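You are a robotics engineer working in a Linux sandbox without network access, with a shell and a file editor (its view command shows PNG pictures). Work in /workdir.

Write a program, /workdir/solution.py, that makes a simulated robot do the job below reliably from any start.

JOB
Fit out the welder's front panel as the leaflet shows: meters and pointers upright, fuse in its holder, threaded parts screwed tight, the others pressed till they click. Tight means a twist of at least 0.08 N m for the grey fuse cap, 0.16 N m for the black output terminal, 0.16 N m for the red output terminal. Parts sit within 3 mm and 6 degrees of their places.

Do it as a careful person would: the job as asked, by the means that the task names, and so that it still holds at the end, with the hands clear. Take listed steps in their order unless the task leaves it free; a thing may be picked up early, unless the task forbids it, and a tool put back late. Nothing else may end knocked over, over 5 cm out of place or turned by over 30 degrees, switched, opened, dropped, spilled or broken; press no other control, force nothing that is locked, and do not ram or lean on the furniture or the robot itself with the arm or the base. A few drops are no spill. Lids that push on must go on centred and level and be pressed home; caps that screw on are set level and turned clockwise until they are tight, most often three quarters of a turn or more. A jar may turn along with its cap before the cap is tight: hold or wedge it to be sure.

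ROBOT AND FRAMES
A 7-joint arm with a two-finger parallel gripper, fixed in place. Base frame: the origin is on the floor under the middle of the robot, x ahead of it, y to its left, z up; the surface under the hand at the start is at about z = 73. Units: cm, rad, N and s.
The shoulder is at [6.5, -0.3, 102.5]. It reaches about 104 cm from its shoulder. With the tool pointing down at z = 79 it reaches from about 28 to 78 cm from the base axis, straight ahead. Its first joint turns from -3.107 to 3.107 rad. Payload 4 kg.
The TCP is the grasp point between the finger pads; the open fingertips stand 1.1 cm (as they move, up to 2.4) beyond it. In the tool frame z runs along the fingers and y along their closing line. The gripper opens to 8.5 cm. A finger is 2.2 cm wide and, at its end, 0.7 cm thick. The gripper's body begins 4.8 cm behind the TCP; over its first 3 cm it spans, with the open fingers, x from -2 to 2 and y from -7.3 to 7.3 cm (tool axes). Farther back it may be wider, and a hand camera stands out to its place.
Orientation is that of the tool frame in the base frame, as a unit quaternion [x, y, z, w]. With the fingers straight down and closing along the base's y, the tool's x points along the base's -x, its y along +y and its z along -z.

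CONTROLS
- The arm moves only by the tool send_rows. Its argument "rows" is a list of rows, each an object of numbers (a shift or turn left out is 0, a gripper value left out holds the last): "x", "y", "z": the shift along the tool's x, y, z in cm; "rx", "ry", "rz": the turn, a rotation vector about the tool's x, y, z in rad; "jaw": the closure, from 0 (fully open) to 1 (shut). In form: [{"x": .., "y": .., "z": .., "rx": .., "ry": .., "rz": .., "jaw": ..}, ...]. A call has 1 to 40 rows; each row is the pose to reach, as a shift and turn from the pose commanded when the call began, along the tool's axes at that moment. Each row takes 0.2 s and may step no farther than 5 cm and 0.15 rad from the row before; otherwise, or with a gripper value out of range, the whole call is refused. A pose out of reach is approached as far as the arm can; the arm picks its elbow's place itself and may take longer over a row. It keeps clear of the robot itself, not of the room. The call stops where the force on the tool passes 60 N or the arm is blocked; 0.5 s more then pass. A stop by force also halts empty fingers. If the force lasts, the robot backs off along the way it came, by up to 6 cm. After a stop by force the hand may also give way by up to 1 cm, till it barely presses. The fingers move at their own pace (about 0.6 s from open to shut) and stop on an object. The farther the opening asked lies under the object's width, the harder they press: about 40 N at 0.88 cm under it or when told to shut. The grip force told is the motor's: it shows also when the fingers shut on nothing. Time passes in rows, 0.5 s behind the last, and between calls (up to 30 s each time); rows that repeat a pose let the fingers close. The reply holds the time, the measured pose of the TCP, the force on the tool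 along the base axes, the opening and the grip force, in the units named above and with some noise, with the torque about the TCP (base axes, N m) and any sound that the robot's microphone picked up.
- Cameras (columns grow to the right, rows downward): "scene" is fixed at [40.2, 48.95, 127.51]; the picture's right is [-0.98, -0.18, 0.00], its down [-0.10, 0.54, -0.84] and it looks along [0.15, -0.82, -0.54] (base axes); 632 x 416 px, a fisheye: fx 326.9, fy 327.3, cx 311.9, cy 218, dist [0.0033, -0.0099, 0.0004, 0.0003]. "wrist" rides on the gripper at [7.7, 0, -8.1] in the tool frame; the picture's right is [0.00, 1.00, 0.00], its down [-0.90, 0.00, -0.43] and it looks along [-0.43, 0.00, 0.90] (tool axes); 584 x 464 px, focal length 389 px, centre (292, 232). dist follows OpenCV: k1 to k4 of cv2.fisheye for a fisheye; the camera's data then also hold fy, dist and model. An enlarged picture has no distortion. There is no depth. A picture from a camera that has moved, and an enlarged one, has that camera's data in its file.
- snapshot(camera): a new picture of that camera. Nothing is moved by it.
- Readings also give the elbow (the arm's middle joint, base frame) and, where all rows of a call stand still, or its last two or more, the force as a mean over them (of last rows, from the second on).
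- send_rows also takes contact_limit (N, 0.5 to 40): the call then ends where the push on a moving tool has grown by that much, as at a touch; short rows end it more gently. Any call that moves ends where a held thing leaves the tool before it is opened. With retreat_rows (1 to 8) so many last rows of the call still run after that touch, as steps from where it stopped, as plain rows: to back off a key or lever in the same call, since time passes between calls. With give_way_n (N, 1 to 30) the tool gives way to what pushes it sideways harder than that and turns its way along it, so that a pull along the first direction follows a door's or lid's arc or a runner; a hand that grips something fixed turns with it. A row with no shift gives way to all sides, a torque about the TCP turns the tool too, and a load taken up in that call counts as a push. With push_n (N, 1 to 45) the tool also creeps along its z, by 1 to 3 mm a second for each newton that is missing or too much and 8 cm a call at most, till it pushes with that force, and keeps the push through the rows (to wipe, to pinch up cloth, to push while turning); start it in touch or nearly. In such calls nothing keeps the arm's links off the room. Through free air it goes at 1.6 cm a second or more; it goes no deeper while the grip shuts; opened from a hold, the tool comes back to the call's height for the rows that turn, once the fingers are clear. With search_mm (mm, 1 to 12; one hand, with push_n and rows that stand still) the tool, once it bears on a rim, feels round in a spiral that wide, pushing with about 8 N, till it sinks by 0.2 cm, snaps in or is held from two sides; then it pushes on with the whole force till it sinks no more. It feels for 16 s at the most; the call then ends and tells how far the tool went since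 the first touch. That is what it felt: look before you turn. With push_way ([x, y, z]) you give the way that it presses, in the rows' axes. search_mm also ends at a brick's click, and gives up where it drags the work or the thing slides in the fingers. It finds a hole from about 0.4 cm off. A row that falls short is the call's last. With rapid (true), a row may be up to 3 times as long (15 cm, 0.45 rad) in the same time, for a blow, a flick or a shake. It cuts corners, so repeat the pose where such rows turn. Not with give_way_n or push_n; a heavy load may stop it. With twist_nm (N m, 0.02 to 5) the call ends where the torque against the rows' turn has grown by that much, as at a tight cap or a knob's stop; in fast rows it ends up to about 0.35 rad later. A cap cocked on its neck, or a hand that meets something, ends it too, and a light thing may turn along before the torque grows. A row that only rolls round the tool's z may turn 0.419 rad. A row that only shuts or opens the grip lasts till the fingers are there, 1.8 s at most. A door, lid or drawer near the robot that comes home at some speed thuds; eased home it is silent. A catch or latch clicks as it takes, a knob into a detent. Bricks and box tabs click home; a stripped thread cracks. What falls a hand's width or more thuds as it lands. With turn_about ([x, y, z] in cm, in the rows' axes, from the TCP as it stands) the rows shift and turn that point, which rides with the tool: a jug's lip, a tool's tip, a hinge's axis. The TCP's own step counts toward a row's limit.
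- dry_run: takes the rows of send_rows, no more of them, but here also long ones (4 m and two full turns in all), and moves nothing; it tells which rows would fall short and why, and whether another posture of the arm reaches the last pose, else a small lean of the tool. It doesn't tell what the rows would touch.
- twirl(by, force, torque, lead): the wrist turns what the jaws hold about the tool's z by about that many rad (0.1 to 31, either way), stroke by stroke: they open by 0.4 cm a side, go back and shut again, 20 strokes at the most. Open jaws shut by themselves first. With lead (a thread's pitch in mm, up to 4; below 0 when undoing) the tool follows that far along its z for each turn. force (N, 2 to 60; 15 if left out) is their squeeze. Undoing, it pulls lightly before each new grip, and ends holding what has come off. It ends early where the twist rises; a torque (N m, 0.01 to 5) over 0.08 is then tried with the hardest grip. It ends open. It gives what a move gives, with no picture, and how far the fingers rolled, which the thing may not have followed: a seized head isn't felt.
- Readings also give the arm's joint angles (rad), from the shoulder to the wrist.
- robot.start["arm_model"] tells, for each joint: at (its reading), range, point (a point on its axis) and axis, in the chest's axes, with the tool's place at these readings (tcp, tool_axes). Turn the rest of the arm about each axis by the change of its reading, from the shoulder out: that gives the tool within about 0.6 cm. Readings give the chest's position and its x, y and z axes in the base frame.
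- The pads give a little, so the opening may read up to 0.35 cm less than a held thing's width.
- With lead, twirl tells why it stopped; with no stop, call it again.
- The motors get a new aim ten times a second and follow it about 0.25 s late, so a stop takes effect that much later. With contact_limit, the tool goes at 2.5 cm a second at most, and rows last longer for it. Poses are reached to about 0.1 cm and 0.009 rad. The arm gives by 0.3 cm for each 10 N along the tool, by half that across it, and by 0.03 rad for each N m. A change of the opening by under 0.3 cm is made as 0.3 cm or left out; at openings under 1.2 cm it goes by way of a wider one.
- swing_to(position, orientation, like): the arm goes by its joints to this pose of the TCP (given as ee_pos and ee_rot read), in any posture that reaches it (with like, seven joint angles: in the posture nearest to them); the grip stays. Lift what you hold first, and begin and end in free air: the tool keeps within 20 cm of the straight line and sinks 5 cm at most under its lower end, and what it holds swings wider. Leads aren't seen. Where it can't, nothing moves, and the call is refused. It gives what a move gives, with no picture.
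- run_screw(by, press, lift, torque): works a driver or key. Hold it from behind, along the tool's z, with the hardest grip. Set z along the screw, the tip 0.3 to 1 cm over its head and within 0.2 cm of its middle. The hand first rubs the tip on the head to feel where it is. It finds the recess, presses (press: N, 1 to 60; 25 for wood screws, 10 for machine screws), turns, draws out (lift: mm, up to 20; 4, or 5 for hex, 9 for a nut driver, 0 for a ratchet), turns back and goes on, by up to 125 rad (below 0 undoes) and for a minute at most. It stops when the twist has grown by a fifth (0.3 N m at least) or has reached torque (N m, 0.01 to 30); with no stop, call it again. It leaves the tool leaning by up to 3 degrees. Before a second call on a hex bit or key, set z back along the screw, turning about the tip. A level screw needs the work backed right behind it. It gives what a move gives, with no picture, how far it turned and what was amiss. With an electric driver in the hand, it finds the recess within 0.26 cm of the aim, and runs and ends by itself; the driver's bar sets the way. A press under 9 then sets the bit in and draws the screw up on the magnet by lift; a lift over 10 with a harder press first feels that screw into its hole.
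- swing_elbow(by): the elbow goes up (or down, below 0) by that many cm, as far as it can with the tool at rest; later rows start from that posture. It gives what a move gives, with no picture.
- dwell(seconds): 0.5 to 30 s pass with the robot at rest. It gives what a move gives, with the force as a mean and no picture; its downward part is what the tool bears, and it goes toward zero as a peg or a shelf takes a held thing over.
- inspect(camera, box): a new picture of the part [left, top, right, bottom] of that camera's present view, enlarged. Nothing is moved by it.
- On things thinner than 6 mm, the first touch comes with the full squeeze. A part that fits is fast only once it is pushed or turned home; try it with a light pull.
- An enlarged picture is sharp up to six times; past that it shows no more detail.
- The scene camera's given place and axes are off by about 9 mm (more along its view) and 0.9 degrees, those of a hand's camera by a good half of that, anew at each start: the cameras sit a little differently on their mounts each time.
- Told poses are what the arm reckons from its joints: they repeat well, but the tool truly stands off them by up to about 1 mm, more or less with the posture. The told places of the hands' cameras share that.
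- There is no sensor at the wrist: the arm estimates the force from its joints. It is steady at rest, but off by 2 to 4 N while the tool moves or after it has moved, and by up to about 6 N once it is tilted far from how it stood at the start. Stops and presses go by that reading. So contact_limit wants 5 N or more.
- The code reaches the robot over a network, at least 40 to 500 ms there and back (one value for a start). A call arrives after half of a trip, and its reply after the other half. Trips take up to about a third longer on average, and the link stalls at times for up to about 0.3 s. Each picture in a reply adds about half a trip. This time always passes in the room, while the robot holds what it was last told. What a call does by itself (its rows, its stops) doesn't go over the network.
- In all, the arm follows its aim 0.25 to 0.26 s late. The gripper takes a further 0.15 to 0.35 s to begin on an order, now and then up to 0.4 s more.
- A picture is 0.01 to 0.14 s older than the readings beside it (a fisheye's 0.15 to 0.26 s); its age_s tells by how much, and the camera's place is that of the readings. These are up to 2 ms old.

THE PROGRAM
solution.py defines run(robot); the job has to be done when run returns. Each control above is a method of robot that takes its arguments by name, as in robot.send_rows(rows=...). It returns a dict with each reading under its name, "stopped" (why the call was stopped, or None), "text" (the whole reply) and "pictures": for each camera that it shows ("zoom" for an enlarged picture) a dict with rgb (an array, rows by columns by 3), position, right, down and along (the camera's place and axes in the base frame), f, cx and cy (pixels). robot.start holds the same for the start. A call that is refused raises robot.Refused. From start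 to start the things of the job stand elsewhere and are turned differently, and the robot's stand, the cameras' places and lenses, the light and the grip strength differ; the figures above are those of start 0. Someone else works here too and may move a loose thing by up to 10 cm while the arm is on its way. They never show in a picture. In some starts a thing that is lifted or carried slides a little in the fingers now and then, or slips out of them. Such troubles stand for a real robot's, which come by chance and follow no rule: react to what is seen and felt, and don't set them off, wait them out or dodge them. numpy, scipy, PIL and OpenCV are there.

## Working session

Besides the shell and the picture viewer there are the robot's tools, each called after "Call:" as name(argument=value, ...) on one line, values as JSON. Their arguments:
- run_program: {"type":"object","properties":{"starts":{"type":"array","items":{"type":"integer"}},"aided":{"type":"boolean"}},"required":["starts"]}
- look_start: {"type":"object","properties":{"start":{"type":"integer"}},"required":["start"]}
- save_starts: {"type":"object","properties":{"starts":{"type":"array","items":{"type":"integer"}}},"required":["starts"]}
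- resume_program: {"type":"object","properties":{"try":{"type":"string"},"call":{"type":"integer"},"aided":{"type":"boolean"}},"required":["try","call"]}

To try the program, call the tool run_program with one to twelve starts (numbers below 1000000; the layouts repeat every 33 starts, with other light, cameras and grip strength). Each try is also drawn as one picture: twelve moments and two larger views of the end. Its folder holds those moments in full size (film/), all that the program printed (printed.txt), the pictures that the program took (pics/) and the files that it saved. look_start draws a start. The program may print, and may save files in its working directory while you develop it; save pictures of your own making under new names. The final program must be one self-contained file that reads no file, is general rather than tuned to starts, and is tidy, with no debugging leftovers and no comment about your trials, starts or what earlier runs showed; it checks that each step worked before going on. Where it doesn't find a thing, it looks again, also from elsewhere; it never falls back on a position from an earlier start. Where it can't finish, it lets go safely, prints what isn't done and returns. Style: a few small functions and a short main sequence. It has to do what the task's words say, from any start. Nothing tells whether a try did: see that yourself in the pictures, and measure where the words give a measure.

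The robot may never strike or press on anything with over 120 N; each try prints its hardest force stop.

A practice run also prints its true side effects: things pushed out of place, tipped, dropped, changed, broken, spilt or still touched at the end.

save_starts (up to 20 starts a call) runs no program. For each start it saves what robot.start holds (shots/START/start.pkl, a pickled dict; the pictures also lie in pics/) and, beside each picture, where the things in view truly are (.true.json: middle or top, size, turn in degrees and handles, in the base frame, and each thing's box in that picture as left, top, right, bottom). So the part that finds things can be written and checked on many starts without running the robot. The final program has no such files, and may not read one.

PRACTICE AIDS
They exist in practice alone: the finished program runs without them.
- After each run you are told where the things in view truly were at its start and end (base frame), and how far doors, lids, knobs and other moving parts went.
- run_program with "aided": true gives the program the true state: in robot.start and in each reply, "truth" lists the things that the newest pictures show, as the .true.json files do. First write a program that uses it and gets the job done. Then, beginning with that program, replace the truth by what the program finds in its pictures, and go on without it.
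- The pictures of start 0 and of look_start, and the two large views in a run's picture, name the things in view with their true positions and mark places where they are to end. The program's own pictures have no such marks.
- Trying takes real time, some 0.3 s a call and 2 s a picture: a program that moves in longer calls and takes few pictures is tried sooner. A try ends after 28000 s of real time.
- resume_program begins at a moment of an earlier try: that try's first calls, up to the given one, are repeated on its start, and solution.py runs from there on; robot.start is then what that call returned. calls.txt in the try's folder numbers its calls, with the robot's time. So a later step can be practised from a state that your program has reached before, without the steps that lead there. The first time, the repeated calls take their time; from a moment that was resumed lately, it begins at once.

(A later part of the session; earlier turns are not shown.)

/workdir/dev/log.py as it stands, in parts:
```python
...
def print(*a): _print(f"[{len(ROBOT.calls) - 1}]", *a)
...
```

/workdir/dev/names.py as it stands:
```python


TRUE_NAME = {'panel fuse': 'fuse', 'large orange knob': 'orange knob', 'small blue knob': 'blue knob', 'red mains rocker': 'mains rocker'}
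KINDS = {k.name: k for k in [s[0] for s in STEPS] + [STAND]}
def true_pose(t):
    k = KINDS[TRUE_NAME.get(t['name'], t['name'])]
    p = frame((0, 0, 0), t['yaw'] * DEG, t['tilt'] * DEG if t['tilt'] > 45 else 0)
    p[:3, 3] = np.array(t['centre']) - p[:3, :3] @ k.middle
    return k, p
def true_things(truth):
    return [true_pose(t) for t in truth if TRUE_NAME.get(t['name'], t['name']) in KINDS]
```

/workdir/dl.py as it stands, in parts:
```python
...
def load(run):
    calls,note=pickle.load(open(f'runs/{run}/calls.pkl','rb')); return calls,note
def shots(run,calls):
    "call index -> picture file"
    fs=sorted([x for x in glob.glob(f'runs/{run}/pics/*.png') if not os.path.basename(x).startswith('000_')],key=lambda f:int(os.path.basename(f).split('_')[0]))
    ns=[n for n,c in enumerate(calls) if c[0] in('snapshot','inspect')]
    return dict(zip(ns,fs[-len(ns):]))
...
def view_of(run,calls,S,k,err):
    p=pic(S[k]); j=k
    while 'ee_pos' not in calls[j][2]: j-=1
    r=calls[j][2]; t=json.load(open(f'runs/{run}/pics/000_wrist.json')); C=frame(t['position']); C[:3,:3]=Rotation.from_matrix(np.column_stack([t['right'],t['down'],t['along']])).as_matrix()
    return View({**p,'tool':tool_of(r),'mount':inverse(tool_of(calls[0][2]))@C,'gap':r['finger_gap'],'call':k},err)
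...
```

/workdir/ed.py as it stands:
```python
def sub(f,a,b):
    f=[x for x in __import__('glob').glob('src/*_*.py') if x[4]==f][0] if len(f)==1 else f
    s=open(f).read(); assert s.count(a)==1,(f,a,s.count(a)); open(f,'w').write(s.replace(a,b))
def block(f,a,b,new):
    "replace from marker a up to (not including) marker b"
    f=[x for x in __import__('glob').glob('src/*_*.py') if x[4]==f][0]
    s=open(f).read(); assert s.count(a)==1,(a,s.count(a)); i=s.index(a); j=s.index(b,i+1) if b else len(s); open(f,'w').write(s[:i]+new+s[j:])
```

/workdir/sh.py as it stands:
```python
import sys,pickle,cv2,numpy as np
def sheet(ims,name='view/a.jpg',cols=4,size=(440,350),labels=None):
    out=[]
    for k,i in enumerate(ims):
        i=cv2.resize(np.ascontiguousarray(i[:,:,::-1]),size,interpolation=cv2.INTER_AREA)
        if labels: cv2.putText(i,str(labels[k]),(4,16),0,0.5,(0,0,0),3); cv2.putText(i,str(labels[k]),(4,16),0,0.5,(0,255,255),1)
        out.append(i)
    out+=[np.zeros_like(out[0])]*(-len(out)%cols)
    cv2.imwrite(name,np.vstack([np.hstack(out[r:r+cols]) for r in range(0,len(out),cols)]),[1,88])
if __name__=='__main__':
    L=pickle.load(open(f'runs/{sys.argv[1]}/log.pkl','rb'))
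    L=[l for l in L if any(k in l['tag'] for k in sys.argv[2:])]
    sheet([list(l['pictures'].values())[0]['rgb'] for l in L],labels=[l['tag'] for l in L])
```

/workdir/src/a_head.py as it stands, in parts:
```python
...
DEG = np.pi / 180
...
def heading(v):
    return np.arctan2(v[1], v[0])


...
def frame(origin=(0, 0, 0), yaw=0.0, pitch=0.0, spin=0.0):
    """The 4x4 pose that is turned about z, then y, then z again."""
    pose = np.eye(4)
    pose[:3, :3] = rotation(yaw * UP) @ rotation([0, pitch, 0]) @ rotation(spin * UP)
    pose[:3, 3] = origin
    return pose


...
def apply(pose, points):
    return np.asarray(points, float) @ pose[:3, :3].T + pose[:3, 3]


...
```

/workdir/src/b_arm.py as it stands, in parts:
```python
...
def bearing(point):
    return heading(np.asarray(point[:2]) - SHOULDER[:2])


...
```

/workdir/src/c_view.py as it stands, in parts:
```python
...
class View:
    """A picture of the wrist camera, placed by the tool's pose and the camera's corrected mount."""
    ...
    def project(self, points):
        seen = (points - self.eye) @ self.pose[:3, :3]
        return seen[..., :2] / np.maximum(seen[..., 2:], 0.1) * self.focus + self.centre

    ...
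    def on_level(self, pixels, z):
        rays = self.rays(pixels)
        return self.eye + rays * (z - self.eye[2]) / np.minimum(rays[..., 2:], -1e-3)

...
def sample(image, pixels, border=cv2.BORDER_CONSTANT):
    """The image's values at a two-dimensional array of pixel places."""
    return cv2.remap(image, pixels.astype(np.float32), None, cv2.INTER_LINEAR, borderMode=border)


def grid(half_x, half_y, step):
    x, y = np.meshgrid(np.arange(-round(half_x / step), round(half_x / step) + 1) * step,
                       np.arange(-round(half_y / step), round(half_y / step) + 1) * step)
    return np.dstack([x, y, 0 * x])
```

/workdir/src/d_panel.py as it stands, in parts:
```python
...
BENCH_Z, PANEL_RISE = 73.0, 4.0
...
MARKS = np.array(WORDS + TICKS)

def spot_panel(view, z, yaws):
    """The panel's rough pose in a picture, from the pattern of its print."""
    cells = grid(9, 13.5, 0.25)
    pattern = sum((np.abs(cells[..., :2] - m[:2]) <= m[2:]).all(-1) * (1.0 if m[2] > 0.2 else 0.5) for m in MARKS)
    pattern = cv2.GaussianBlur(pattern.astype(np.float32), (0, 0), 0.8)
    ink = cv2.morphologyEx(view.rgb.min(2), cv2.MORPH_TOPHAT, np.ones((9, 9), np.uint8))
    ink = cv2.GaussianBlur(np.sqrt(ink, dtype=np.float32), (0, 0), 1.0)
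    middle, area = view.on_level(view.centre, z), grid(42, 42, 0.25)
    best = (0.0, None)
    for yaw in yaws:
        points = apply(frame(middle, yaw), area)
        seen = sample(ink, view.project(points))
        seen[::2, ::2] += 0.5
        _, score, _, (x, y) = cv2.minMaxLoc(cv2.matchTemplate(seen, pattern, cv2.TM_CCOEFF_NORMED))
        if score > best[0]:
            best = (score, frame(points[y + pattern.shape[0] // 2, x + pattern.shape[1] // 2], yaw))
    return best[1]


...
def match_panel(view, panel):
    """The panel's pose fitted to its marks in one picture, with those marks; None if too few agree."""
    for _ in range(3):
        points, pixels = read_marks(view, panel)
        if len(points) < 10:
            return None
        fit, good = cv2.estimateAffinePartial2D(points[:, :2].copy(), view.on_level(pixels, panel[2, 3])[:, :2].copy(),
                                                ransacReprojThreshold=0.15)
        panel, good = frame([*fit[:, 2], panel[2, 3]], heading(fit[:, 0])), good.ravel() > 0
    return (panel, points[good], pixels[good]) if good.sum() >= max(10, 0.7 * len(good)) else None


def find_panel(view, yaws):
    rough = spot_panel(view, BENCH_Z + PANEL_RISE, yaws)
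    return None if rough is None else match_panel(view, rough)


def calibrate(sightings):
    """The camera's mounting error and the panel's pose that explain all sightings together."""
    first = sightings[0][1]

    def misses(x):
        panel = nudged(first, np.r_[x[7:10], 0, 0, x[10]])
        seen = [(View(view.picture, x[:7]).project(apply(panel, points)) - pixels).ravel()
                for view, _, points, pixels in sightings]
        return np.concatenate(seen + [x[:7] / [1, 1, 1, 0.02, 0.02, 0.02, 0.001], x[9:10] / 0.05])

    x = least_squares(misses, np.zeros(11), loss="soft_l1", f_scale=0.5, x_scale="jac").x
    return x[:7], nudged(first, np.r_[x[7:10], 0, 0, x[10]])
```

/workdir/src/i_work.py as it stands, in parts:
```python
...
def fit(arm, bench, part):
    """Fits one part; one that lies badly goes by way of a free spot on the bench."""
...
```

```bash
cd /workdir; cat dl.py tr.py t18.py t9.py t6.py ed.py dev/log.py build.sh; ls runs | tail -12
```

```text
import pickle,time,json,glob,sys,os
from sh import sheet
exec(''.join(open(f).read() for f in sorted(glob.glob('src/*_*.py'))+['dev/names.py']))
def load(run):
    calls,note=pickle.load(open(f'runs/{run}/calls.pkl','rb')); return calls,note
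def shots(run,calls):
    "call index -> picture file"
    fs=sorted([x for x in glob.glob(f'runs/{run}/pics/*.png') if not os.path.basename(x).startswith('000_')],key=lambda f:int(os.path.basename(f).split('_')[0]))
    ns=[n for n,c in enumerate(calls) if c[0] in('snapshot','inspect')]
    return dict(zip(ns,fs[-len(ns):]))
def pic(f):
    p=json.load(open(f[:-4]+'.json')); p['rgb']=cv2.imread(f)[:,:,::-1].copy(); return p
def tool_of(r):
    T=frame(r['ee_pos']); T[:3,:3]=Rotation.from_quat(r['ee_rot']).as_matrix(); return T
def view_of(run,calls,S,k,err):
    p=pic(S[k]); j=k
    while 'ee_pos' not in calls[j][2]: j-=1
    r=calls[j][2]; t=json.load(open(f'runs/{run}/pics/000_wrist.json')); C=frame(t['position']); C[:3,:3]=Rotation.from_matrix(np.column_stack([t['right'],t['down'],t['along']])).as_matrix()
    return View({**p,'tool':tool_of(r),'mount':inverse(tool_of(calls[0][2]))@C,'gap':r['finger_gap'],'call':k},err)
def recal(run):
    "calls, note, shots, camera error, panel (recomputed, cached)"
    calls,note=load(run); S=shots(run,calls); f=f'runs/{run}/cal.pkl'
    if not os.path.exists(f):
        panel=note[0][1] if run<'012' else [m[2] for m in note if m[0]=='calibrate'][0][0][1]
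        V=[view_of(run,calls,S,k,np.zeros(7)) for k in list(S)[1:] if run<'012' or 'survey' in calls[k][3]]
        sg=[(v,*f) for v in V for f in [find_panel(v,heading(panel[:3,0])+np.array([-2,0,2])*DEG)] if f]
        pickle.dump(calibrate(sg),open(f,'wb'))
    return (calls,note,S,*pickle.load(open(f,'rb')))
def bench_at(run,k):
    "the Bench as logged up to call k (odds rebuilt from the survey)"
    calls,note,S,err,panel=recal(run)
    V=[view_of(run,calls,S,j,err) for j in list(S)[1:] if 'survey' in calls[j][3]]
    b=Bench.__new__(Bench); b.panel=panel; b.gain=70/panel_colour(V,panel)
    b.odds=colour_odds(b.gain,np.vstack([v.rgb[green(v.rgb)][::7] for v in V]))
    b.easel=[m[2] for m in note if m[0]=='find_easel'][0]
    b.parts=[Part(kd,pl) for kd,*pl in STEPS]; b.things=b.parts+[Part(STAND)]; b.bare=np.zeros(MAP_SHAPE,np.uint8)
    for v in V: b.note_bare(v)
    set_state(b,note,k)
    return b,calls,note,S,err
def set_state(b,note,k):
    for t,u in zip(b.things,[m for m in note if m[0]=='update' and m[1]<=k][-1][2]): t.pose,t.fitted,t.quality=u[1:4]; t.in_place=t.fitted
def outline(im,view,kind,pose,col):
    for _,c in kind.pieces:
        cv2.polylines(im,[cv2.convexHull(np.rint(view.project(apply(pose,c))*16).astype(np.int32))],True,col,1,cv2.LINE_AA,4)
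def crop(im,view,centre,half=5,size=380):
    p=view.project(centre); r=half*view.focus/view.depth(centre); s=size/2/r
    return cv2.warpAffine(im,np.array([[s,0,size/2-s*p[0]],[0,s,size/2-s*p[1]]]),(size,size),flags=cv2.INTER_CUBIC)
"trace: tr.py run first last"
from dl import *
WID=int(os.environ.get('W',34)); run=sys.argv[1]; calls,note=load(run); a=int(sys.argv[2]); b=int(sys.argv[3])
for i,c in enumerate(calls):
    if not a<=i<=b: continue
    n,kw,r,tag=c; part=tag.split('|')[0]
    tr=[t for t in r.get('truth',[]) if TRUE_NAME.get(t['name'],t['name'])==part]
    if 'ee_pos' in r and tr and len(tr)>1: tr.sort(key=lambda t:np.linalg.norm(np.array(t['centre'])-r['ee_pos']))
    tr=f"T{tr[0]['centre']} {tr[0]['yaw']:.0f} {tr[0]['tilt']}" if tr else ''
    s=''
    if 'ee_pos' in r:
        R=Rotation.from_quat(r['ee_rot']).as_matrix(); yaw=wrap(heading(R[:,1])+np.pi/2)/DEG; tilt=np.arctan2(R[2,0],-R[2,2])/DEG
        ex=[l.replace('the tool went since the first touch','went').replace('stopped in row','stop')[:WID] for l in r['text'].split('\n') if any(k in l for k in('heard','stopped','touch','rolled','short'))]
        s=f"t{r['time_s']:.0f} {np.round(r['ee_pos'],2).tolist()} y{yaw:.0f} t{tilt:.0f} g{r['finger_gap']:.2f} Fz{r['wrist_force'][2]:.0f} {' '.join(ex)}"
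        if len(sys.argv)>4: s+=' q'+str(np.round(r['joint angles'],1).tolist())
    if n!='snapshot': print(i,tag.split('|')[1].split('<')[0] if not tag.split('|')[1].startswith('travel') else tag.split('|')[1].split('<')[1],s.replace(', ',' '),tr.replace(', ',' '),r.get('refused',''))
    for m in note:
        if m[1]==i and m[0]=='choose_grip' and m[2][2]: g=m[2][2]; print('   grip',g['pose'][:3].round(2),(g['pose'][3:]/DEG).round(),round(g['width'],2),g['end_tilt'] and round(g['end_tilt']/DEG))
"t18.py run call : why this grip"
from dl import *
run=sys.argv[1]; k=int(sys.argv[2]); calls,note,S,err,panel=recal(run)
easel=[m[2] for m in note if m[0]=='find_easel'][0]
up=[m for m in note if m[0]=='update' and m[1]<=k+1][-1][2]
cg=[m for m in note if m[0]=='choose_grip' and m[1]<=k][-1][2]
things=[Part(kd,pl) for kd,*pl in STEPS]+[Part(STAND)]
for t,u in zip(things,up): t.pose=u[1]; t.fitted=u[2]
part=[t for t in things if t.kind.name==cg[0] and not t.fitted][0]; part.pose=cg[1]
b=Bench.__new__(Bench); b.panel=panel; b.easel=easel; b.things=things
print(part.pose.round(2), lean(part.pose)/DEG, heading(part.pose[:3,2])/DEG, 'bearing',bearing(part.centre)/DEG, radius(part.centre))
rel=b.relief(part); now=tool_pose(np.array(calls[k][2].get('ee_pos',calls[k-1][2].get('ee_pos'))),0)
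for c,g in sorted(grip_options(part,now),key=lambda p:p[0])[:int(sys.argv[3])]:
    pts=[hand_at(g.pose,gap) for gap in (g.width,g.gap)]+[hand_at(backed_off(g.pose,d),g.gap) for d in (2,5)]
    print(round(c,2),g.pose[:3].round(1),(g.pose[3:]/DEG).round(),round(g.gap,1),g.end_tilt and round(g.end_tilt/DEG),in_reach(g.pose),in_reach(backed_off(g.pose,5)),[rel.crowding(p) for p in pts],round(strain(g.pose),2))
from dl import *
def truth_at(calls,k):
    "latest truth per thing up to call k"
    return true_things(calls[k][2].get('truth',[]))
def show(view,bench,ground=True):
    im=view.rgb.copy(); g=bench.ground(view,73)
    e=cv2.morphologyEx(g,cv2.MORPH_GRADIENT,np.ones((2,2)))>0; im[e]=(255,0,255)
    for t in bench.things:
        if t.pose is not None and view.inside(view.project(t.centre)):
            cv2.putText(im,f'{t.kind.name[:9]} {t.quality:.2f}',tuple((view.project(t.centre)+[-30,-16]).astype(int)),0,0.4,(255,255,0),1)
    return im
def errors(bench,truth,view=None):
    out=[]
    for k,p in truth:
        c=apply(p,k.middle)
        if view is not None and not view.inside(view.project(c),10): continue
        ts=[t for t in bench.things if t.kind is k and t.pose is not None]
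        if not ts: out.append(f'{k.name}: MISSING'); continue
        t=min(ts,key=lambda t:np.linalg.norm(t.centre-c)); d=t.centre-c
        ang=np.arccos(np.clip(t.pose[:3,2]@p[:3,2],-1,1))/DEG
        sp=wrap(heading(t.pose[:3,1])-heading(p[:3,1]))/DEG if k.period and ang<5 else 0
        out.append(f'{k.name}: d={d.round(2)} axis={ang:.0f} spin={sp:.1f} q={t.quality:.2f}'+(' <<<' if np.linalg.norm(d[:2])>.4 or ang>12 or abs(sp)>5 else ''))
    return out
if __name__=='__main__':
    run=sys.argv[1]; calls,note,S,err,panel=recal(run)
    ks=[k for k in list(S)[1:] if run<'012' or 'survey' in calls[k][3]]
    V=[view_of(run,calls,S,k,err) for k in ks]
    L0=locate; n=[0]
    def locate(*a,**k):
        t=time.time(); r=L0(*a,**k)
        if len(a[3])>1: n[0]+=1; print('   seed',r[1][:3,3].round(0),r[0].name,round(lean(r[1])/DEG),round(r[2],2),round(time.time()-t,2))
        return r
    import dl; dl.locate=locate; U0=Bench.update; ims=[]
    def U(self,view):
        print('view',view.picture['call']); U0(self,view); ims.append(show(view,self))
    Bench.update=U
    t=time.time(); b=Bench(panel,V); print('time',time.time()-t,n)
    l=[t for c in calls for t in c[2].get('truth', []) if t['name'] == 'panel leaflet'][0]
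    e=frame([*l['centre'][:2], 73], l['yaw'] * DEG) @ frame([0, -9.65, 0]); print('easel',(inverse(e)@b.easel)[:2,3].round(1),round(heading((inverse(e)@b.easel)[:3,0])/DEG,1))
    T={}
    for k in ks:
        for kind,p in truth_at(calls,k): T[kind.name+str(p[:2,3].round(0))]=(kind,p)
    print('\n'.join(errors(b,T.values())))
    sheet(ims[:9],cols=3,size=(584,464))
from dl import *
run=sys.argv[1]
calls,note,S,err,panel=recal(run)
ks=[k for k in S if any(w in calls[k][3] for w in sys.argv[2].split(','))]
ks=ks[int(sys.argv[3]):int(sys.argv[4])]
sheet([pic(S[k])['rgb'] for k in ks],labels=[f'{k} {calls[k][3][:40]}' for k in ks],cols=4,size=(480,381))
def sub(f,a,b):
    f=[x for x in __import__('glob').glob('src/*_*.py') if x[4]==f][0] if len(f)==1 else f
    s=open(f).read(); assert s.count(a)==1,(f,a,s.count(a)); open(f,'w').write(s.replace(a,b))
def block(f,a,b,new):
    "replace from marker a up to (not including) marker b"
    f=[x for x in __import__('glob').glob('src/*_*.py') if x[4]==f][0]
    s=open(f).read(); assert s.count(a)==1,(a,s.count(a)); i=s.index(a); j=s.index(b,i+1) if b else len(s); open(f,'w').write(s[:i]+new+s[j:])


import pickle, time, traceback, sys
class Logged:
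    def __init__(s, robot):
        s.robot, s.start, s.Refused, s.calls = robot, robot.start, robot.Refused, []
        s.calls.append(('start', {}, {k: v for k, v in robot.start.items() if k != 'pictures'}, ''))
    def __getattr__(s, name):
        def call(**kw):
            f = sys._getframe(1); where = []; part = ''
            while f and f.f_code.co_name != 'run':
                where.append(f.f_code.co_name)
                if f.f_code.co_name == 'work_on': part = f.f_locals['part'].kind.name
                f = f.f_back
            tag = part + '|' + '<'.join(w for w in where if w not in ('follow', 'move', 'go', 'fit', 'work_on'))
            try:
                r = getattr(s.robot, name)(**kw)
            except s.Refused as e:
                s.calls.append((name, kw, {'refused': str(e)}, tag)); raise
            for p in (r.get('pictures') or {}).values(): p['call'] = len(s.calls)
            s.calls.append((name, kw, {k: v for k, v in r.items() if k != 'pictures'}, tag))
            return r
        return call
NOTE = []
def _noting(name, what):
    f = globals()[name]
    def g(*a, **k):
        r = f(*a, **k); NOTE.append((name, len(ROBOT.calls) - 1, what(r, *a))); return r
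    globals()[name] = g
_noting('calibrate', lambda r, s: (r, len(s)))
_noting('find_easel', lambda r, *a: r)
_noting('see_held', lambda r, v, odds, kind, hold: (kind.name, hold, r))
_noting('choose_grip', lambda r, relief, panel, part, *a: (part.kind.name, part.pose, r and vars(r)))
_update0 = Bench.update
def _upd(self, view, *a):
    r = _update0(self, view, *a); NOTE.append(('update', view.picture['call'], [(t.kind.name, t.pose, t.fitted, t.quality) for t in self.things])); return r
Bench.update = _upd
_print = print
def print(*a): _print(f"[{len(ROBOT.calls) - 1}]", *a)
_run = run
def run(robot):
    global ROBOT
    ROBOT = Logged(robot); t = time.time(); c = time.process_time()
    try:
        _run(ROBOT)
    except Exception:
        print(traceback.format_exc())
    pickle.dump((ROBOT.calls, NOTE), open('calls.pkl', 'wb'))
    print('real', round(time.time() - t), 'cpu', round(time.process_time() - c))
#!/bin/bash
# build.sh [dev modules...]  : src/*.py + dev/NAME.py ... -> solution.py
cd /workdir; cat src/*_*.py > solution.py; for m in "$@"; do cat dev/$m.py >> solution.py; done
python3 -m py_compile solution.py && wc -l solution.py
017_start22
017_start29
017_start3
017_start7
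018_start0
018_start10
018_start2
018_start4
018_start5
018_start6
018_start8
018_start9
```

```bash
cd /workdir; for s in 5 6 9 10; do echo == $s; cat runs/018_start$s/printed.txt | cut -c1-160 | head -30; done; ls runs/018_start9 runs/018_start9/pics
```

```text
== 5
[128] square ammeter: it does not show between the fingers
[320] mains rocker: the hand did not get through
[322] mains rocker: the hand did not get through
[324] mains rocker: the hand did not get through
[326] mains rocker: the hand did not get through
[328] mains rocker: the hand did not get through
[330] mains rocker: the hand did not get through
[332] mains rocker: the hand did not get through
[334] mains rocker: the hand did not get through
[336] mains rocker: the hand did not get through
[338] mains rocker: the hand did not get through
[340] mains rocker: the hand did not get through
[342] mains rocker: the hand did not get through
[342] Not fitted: mains rocker, blue knob, orange knob, blue knob
[342] real 555 cpu 80
== 6
[269] Not fitted: square ammeter, round voltmeter, green pilot light, yellow pilot light, red pilot light, remote receptacle, mains rocker, blue knob, orange kn
[269] real 476 cpu 84
== 9
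[34] list index out of range
[34] Not fitted: fuse, grey fuse cap, black output terminal, red output terminal, square ammeter, round voltmeter, green pilot light, yellow pilot light, red pi
[34] real 31 cpu 2
== 10
[261] remote receptacle: it slipped out of the fingers
[270] remote receptacle: there is no free spot for it
[281] remote receptacle: there is no free spot for it
[292] remote receptacle: there is no free spot for it
[303] remote receptacle: there is no free spot for it
[314] remote receptacle: there is no free spot for it
[325] remote receptacle: there is no free spot for it
[336] remote receptacle: there is no free spot for it
[347] remote receptacle: there is no free spot for it
[358] remote receptacle: there is no free spot for it
[370] remote receptacle: it slipped out of the fingers
[380] remote receptacle: the jaws did not close on it
[382] Not fitted: remote receptacle, mains rocker, blue knob, orange knob, blue knob
[382] real 592 cpu 94
runs/018_start9:
calls.pkl
calls.txt
film
film.png
pics
printed.txt
solution.py

runs/018_start9/pics:
000_scene.json
000_scene.png
000_wrist.json
000_wrist.png
005_wrist.json
005_wrist.png
009_wrist.json
009_wrist.png
012_wrist.json
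012_wrist.png
016_wrist.json
016_wrist.png
020_wrist.json
020_wrist.png
023_wrist.json
023_wrist.png
027_wrist.json
027_wrist.png
031_wrist.json
031_wrist.png
035_wrist.json
035_wrist.png
038_wrist.json
038_wrist.png
042_wrist.json
042_wrist.png
```

```bash
cd /workdir; export OMP_NUM_THREADS=1; cat > t26.py <<'E'
from dl import *
run=sys.argv[1]; calls,note=load(run); S=shots(run,calls)
print([ (t['name'],t['centre'],t['yaw']) for t in calls[0][2]['truth'] if 'panel' in t['name']])
ims=[]
for k in S:
    v=view_of(run,calls,S,k,np.zeros(7)); im=v.rgb.copy()
    way=bearing(v.tool[:3,3])
    rough=spot_panel(v,77,way+np.arange(-170,-10,2)*DEG)
    f=match_panel(v,rough) if rough is not None else None
    print(k,rough[:2,3].round(1),round(heading(rough[:3,0])/DEG), f and (f[0][:2,3].round(2),round(heading(f[0][:3,0])/DEG,1),len(f[1])))
    if f:
        for p in f[2]: cv2.circle(im,tuple(p.astype(int)),3,(255,0,0),1)
    ims.append(im)
sheet(ims[:12],cols=4,size=(480,381))
E
python3 t26.py 018_start9
```

```text
[]
4 [55.5  8.6] -94 (array([55.16,  8.72]), np.float64(-90.1), 10)
7 [20.7 -7.3] -91 None
10 [65.  -2.6] -93 None
13 [54.5  7. ] -90 None
16 [76.  15.2] -29 None
19 [20.8 49.6] -87 None
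22 [55.4  7.2] -90 None
25 [55.   7.9] -90 None
28 [54.9  7.3] -90 None
31 [27.8 -3.2] -90 None
34 [55.4  7.2] -89 None
```

View /workdir/view/a.jpg

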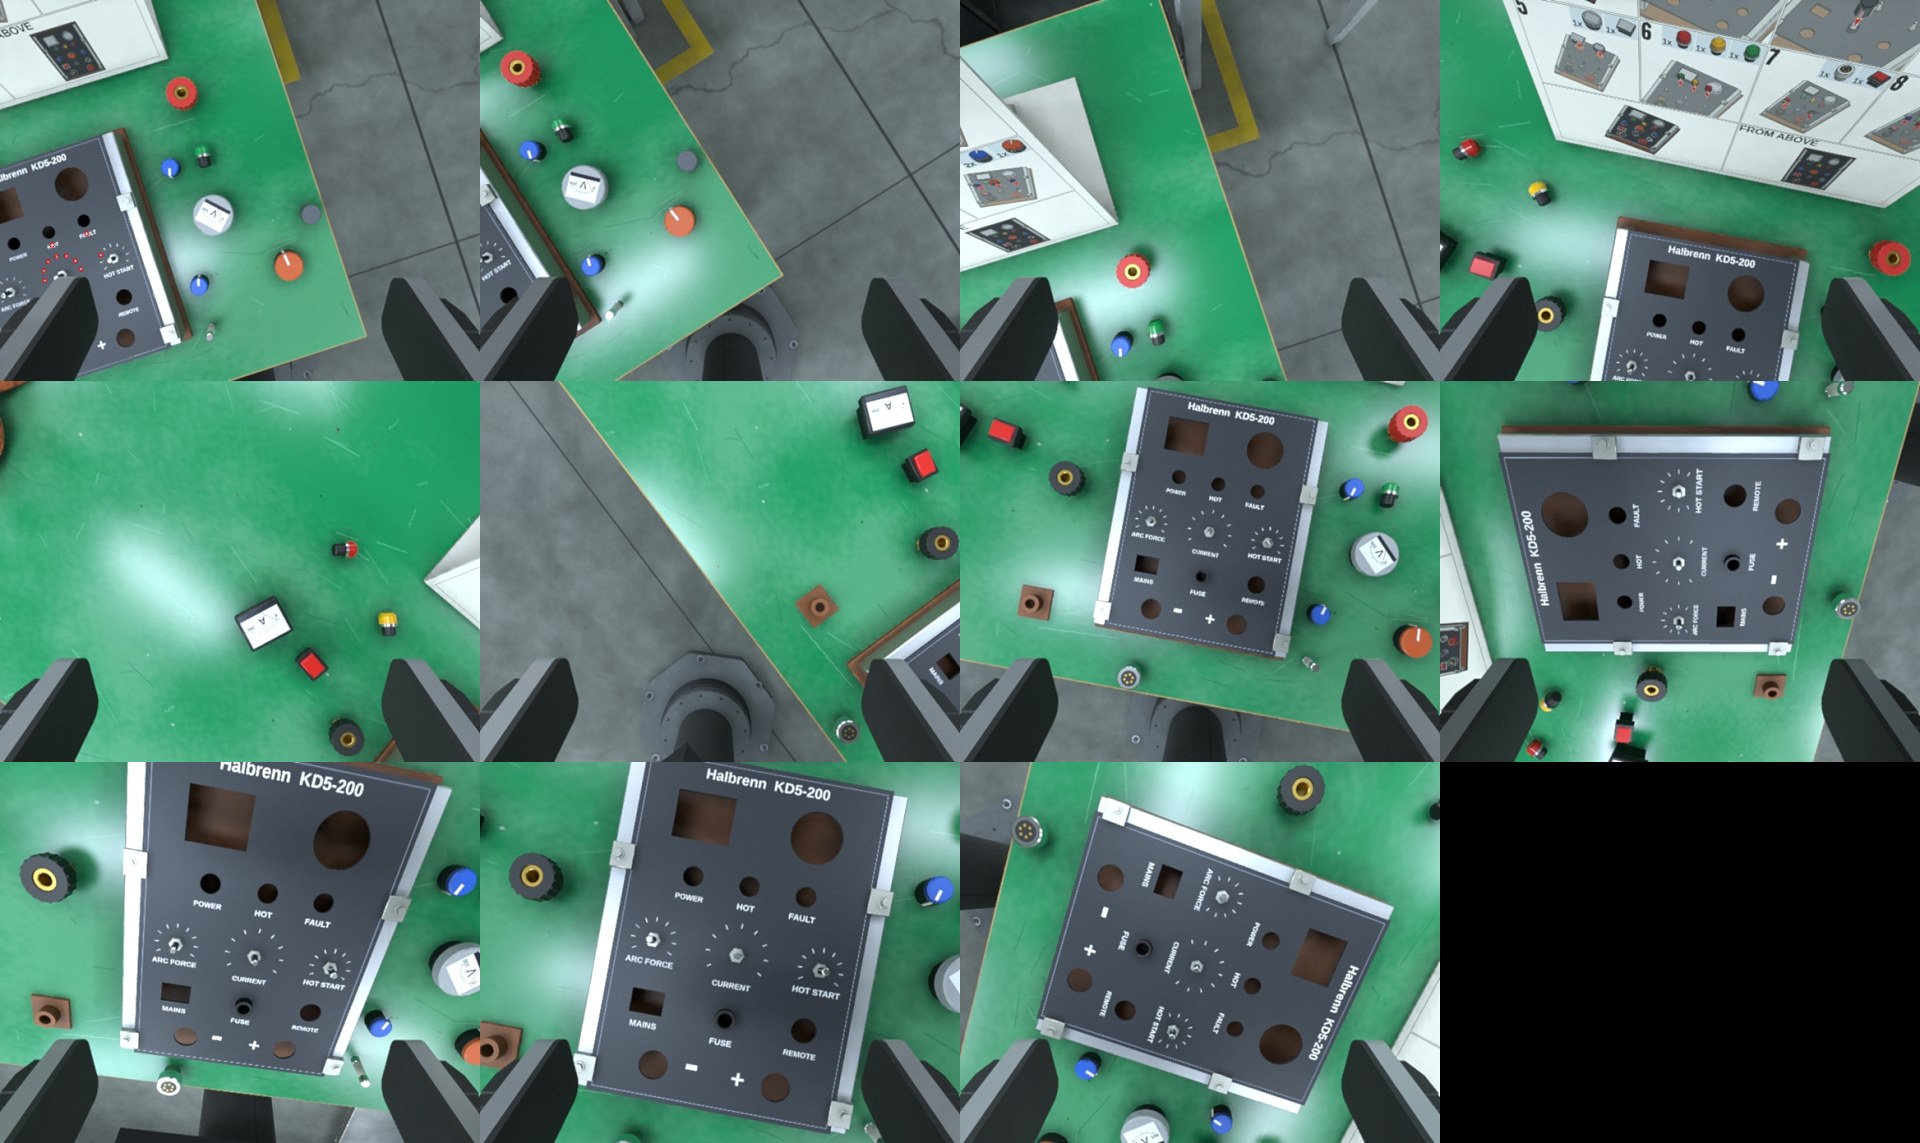

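```bash
cd /workdir; export OMP_NUM_THREADS=1; cat > t27.py <<'E'
from dl import *
ims=[]
for run,k in (('018_start9',22),('018_start9',31),('018_start8',22),('018_start8',31)):
    calls,note=load(run); S=shots(run,calls); k=min(S,key=lambda j:abs(j-k))
    T=[t for c in calls for t in c[2].get('truth',[]) if 'front' in t['name'] or t['name'].endswith('panel')][0]; print(T)
    v=view_of(run,calls,S,k,np.zeros(7))
    P=spot_panel(v,77,np.arange(-110,-70,1)*DEG); print(P[:3,3],heading(P[:3,0])/DEG)
    g=grid(13,16,0.035)[::-1]; im=sample(v.rgb,v.project(apply(P,g))).copy()
    for m in MARKS:
        cv2.circle(im,(int(im.shape[1]/2+m[0]/0.035),int(im.shape[0]/2-m[1]/0.035)),3,(255,0,0),-1)
    ims.append(im)
sheet(ims,cols=4,size=(ims[0].shape[1]*2//3,ims[0].shape[0]*2//3))
E
python3 t27.py
```

```text
Traceback (most recent call last):
  File "/workdir/t27.py", line 5, in <module>
    T=[t for c in calls for t in c[2].get('truth',[]) if 'front' in t['name'] or t['name'].endswith('panel')][0]; print(T)
      ~~~~~~~~~~~~~~~~~~~~~~~~~~~~~~~~~~~~~~~~~~~~~~~~~~~~~~~~~~~~~~~~~~~~~~~~~~~~~~~~~~~~~~~~~~~~~~~~~~~~~~~^^^
IndexError: list index out of range
```

View /workdir/view/a.jpg

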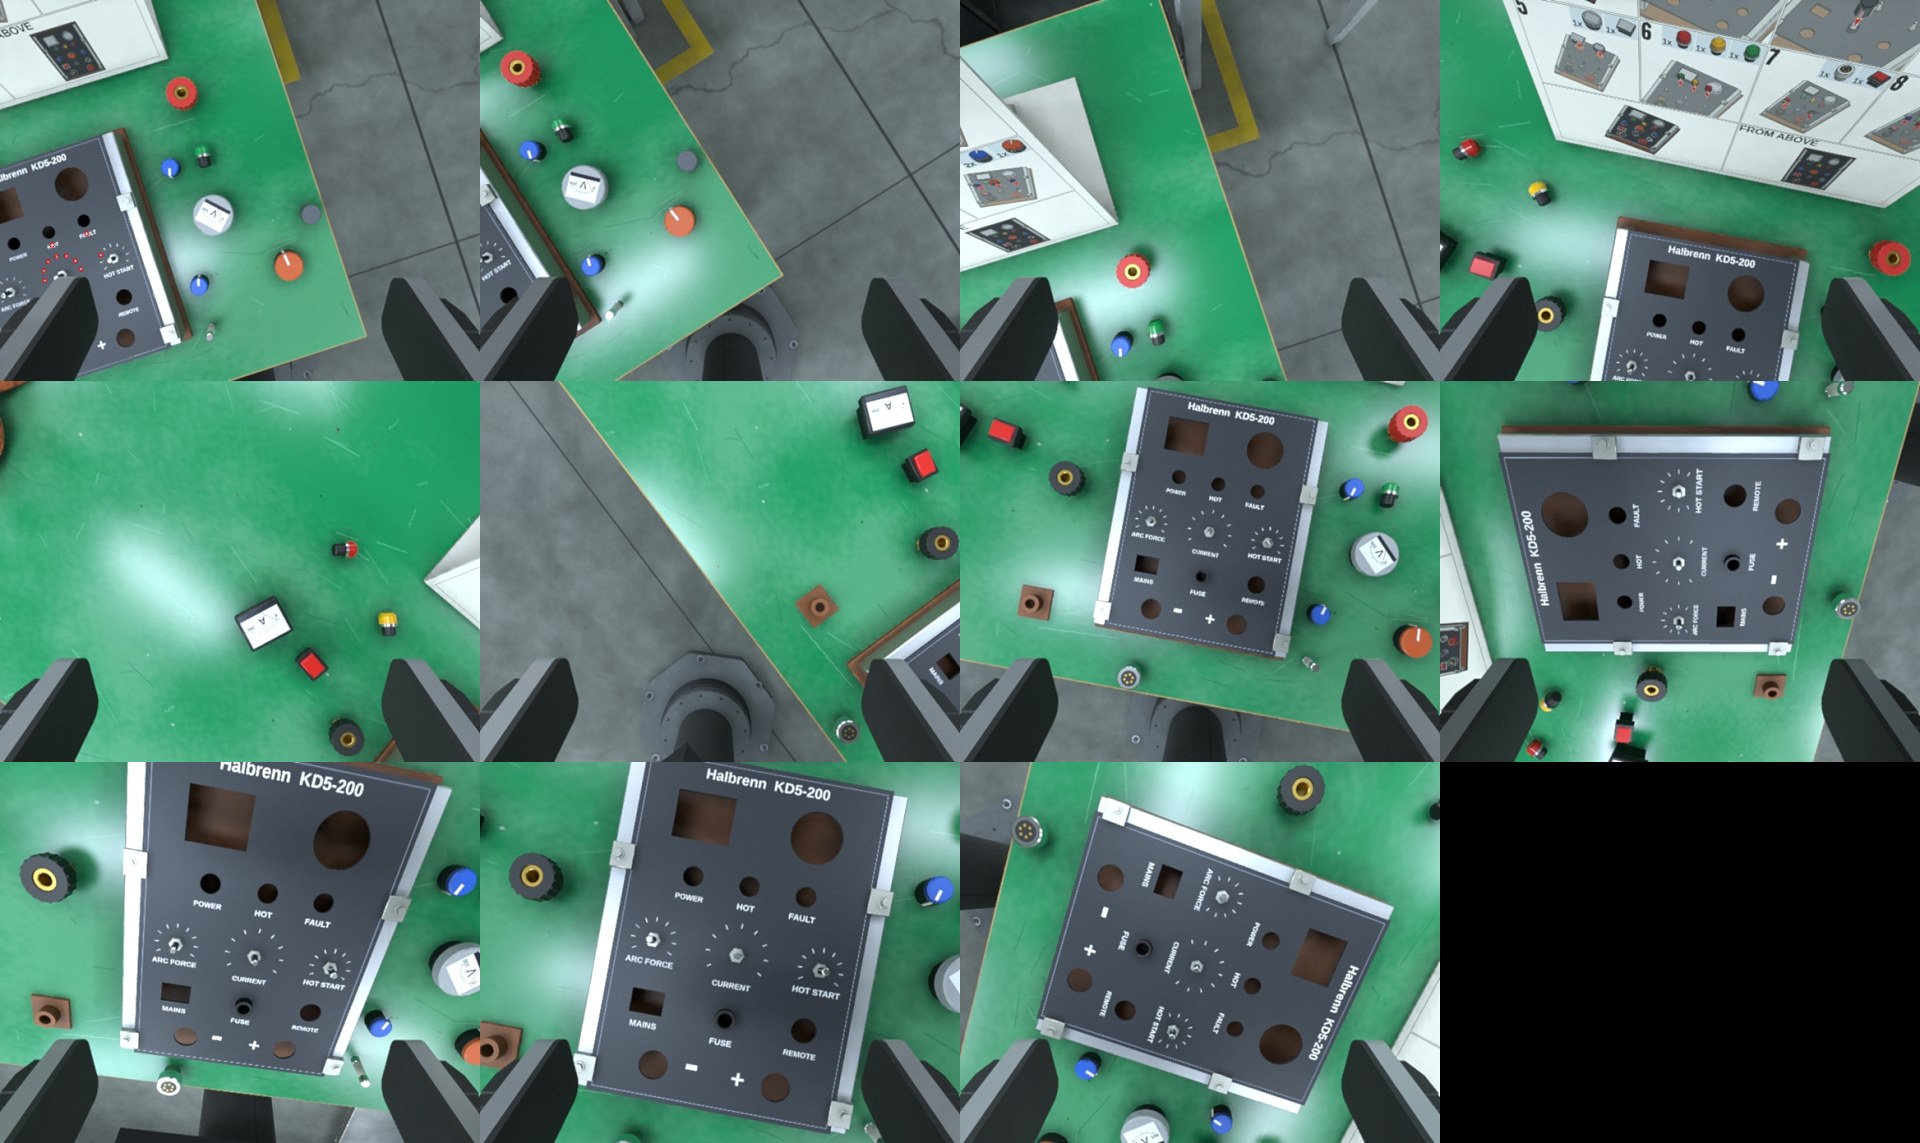

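```bash
cd /workdir; export OMP_NUM_THREADS=1; sed -i "s/    T=\[t for c in calls.*/    print({t['name']:(t['centre'],t['yaw']) for c in calls for t in c[2].get('truth',[]) if 'panel' in t['name'] or 'fixture' in t['name'] or 'weld' in t['name']})/" t27.py; python3 t27.py
```

```text
{'panel fuse': ([41.1, -7.4, 74.9], -75.0), 'panel leaflet': ([87.6, 7.6, 86.3], -92.0)}
[55.42607917  7.19624242 77.        ] -90.0
{'panel fuse': ([41.1, -7.4, 74.9], -75.0), 'panel leaflet': ([87.6, 7.6, 86.3], -92.0)}
[27.92372593 -3.50092671 77.        ] -88.0
{'panel fuse': ([49.1, 7.5, 77.3], 134.0), 'panel leaflet': ([88.1, -0.7, 86.3], -97.0)}
[56.08832179  7.61642541 77.        ] -90.0
{'panel fuse': ([49.1, 7.5, 77.3], 134.0), 'panel leaflet': ([88.1, -0.7, 86.3], -97.0)}
[55.83518589  7.71483272 77.        ] -90.0
```

View /workdir/view/a.jpg

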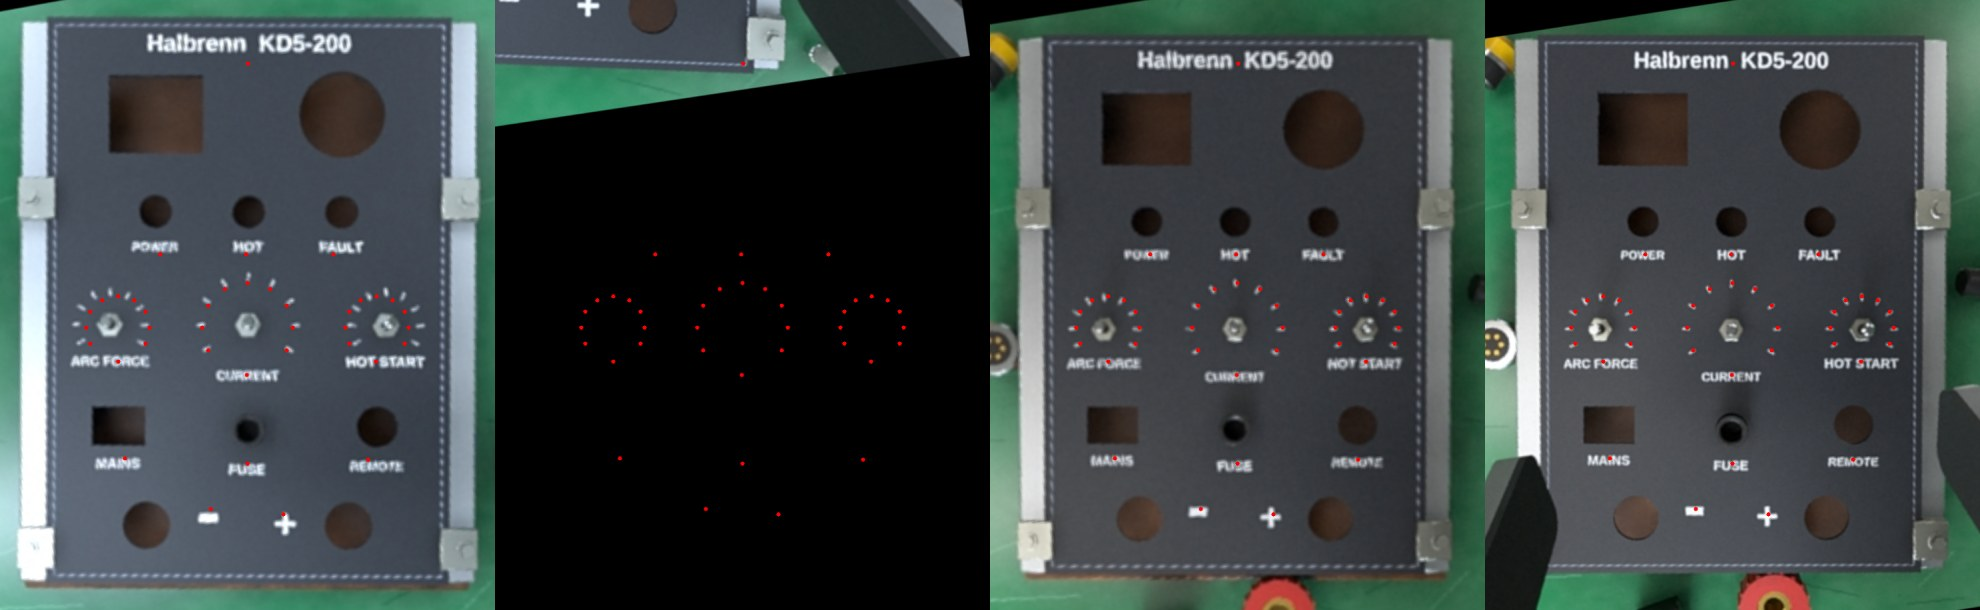

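```bash
cd /workdir; export OMP_NUM_THREADS=1; cat > e.py <<'E'
from ed import *
block('d','def spot_panel','    cells = grid(9','''def spot_panel(view, yaws):
    """The panel's rough pose in a picture, from the pattern of its print. It may seem nearer or farther than it is."""
''')
block('d','    middle, area = view.on_level','        seen = sample(ink','''    area, best = grid(42, 42, 0.25), (0.0, None)
    for yaw, nearer in product(yaws, (0, -2, 2)):
        points = apply(frame(view.on_level(view.centre, BENCH_Z + PANEL_RISE + nearer), yaw), area)
''')
sub('d','''        panel, good = frame([*fit[:, 2], panel[2, 3]], heading(fit[:, 0])), good.ravel() > 0
''','''        middle = view.eye + (np.r_[fit[:, 2], panel[2, 3]] - view.eye) / np.linalg.norm(fit[:, 0])
        panel, good = frame(middle, heading(fit[:, 0])), good.ravel() > 0
''')
sub('d','spot_panel(view, BENCH_Z + PANEL_RISE, yaws)','spot_panel(view, yaws)')
sub('d','''    first = sightings[0][1]
''','''    seen = sightings[0][1]
    first = frame((*seen[:2, 3], BENCH_Z + PANEL_RISE), heading(seen[:3, 0]))
''')
sub('d','''        seen = [(View(view.picture, x[:7]).project(apply(panel, points)) - pixels).ravel()
                for view, _, points, pixels in sightings]
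        return np.concatenate(seen +''','''        errors = [(View(view.picture, x[:7]).project(apply(panel, points)) - pixels).ravel()
                  for view, _, points, pixels in sightings]
        return np.concatenate(errors +''')
E
python3 e.py; cat > t26.py <<'E'
from dl import *
for run in sys.argv[1:]:
    calls,note=load(run); S=shots(run,calls); sg=[]; t=time.time(); out=[]
    ks=[k for k in S if 'survey' in calls[k][3]]
    for k in ks[1:]:
        v=view_of(run,calls,S,k,np.zeros(7))
        f=find_panel(v,np.array([-92,-90,-88])*DEG)
        if f: sg.append((v,*f)); out.append((round(f[0][2,3],1),len(f[1])))
    err,P=calibrate(sg)
    res=np.vstack([View(v.picture,err).project(apply(P,p))-px for v,_,p,px in sg])
    print(run,P[:3,3].round(2),round(heading(P[:3,0])/DEG,2),err.round(3),'rms',res.std().round(2),round(time.time()-t,1)); print('   ',*[f'{a}/{b}' for a,b in out])
E
python3 t26.py 018_start{9,0,2,4,5,6,8,10} 017_start{3,7,22,29}
```

```text
018_start9 [55.51  7.5  77.02] -89.84 [ 5.800e-02 -3.210e-01  2.286e+00 -1.000e-03 -7.000e-03 -6.000e-03
 -0.000e+00] rms 0.32 2.4
    79.2/22 79.4/39 79.2/38 79.2/38 79.4/39 79.3/39
018_start0 [50.54 12.53 76.98] -90.13 [-0.191 -0.195 -0.499 -0.003 -0.003 -0.     0.   ] rms 0.19 2.2
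    76.5/39 76.5/38 76.5/39 76.5/39 76.5/39
018_start2 [55.55 12.47 76.93] -90.06 [-0.13  -0.046  0.609 -0.     0.003 -0.001 -0.   ] rms 0.24 1.8
    77.5/31 77.5/39 77.5/38 77.5/38 77.6/39 77.5/39
018_start4 [60.51 12.52 76.93] -89.89 [-0.241  0.529  0.418  0.001 -0.007  0.002 -0.   ] rms 0.42 2.3
    77.3/36 77.3/35 77.3/38 77.1/37 77.1/38 77.3/39 77.3/39Traceback (most recent call last):
  File "/workdir/t26.py", line 9, in <module>
    err,P=calibrate(sg)
          ~~~~~~~~~^^^^
  File "<string>", line 305, in calibrate
IndexError: list index out of range
```

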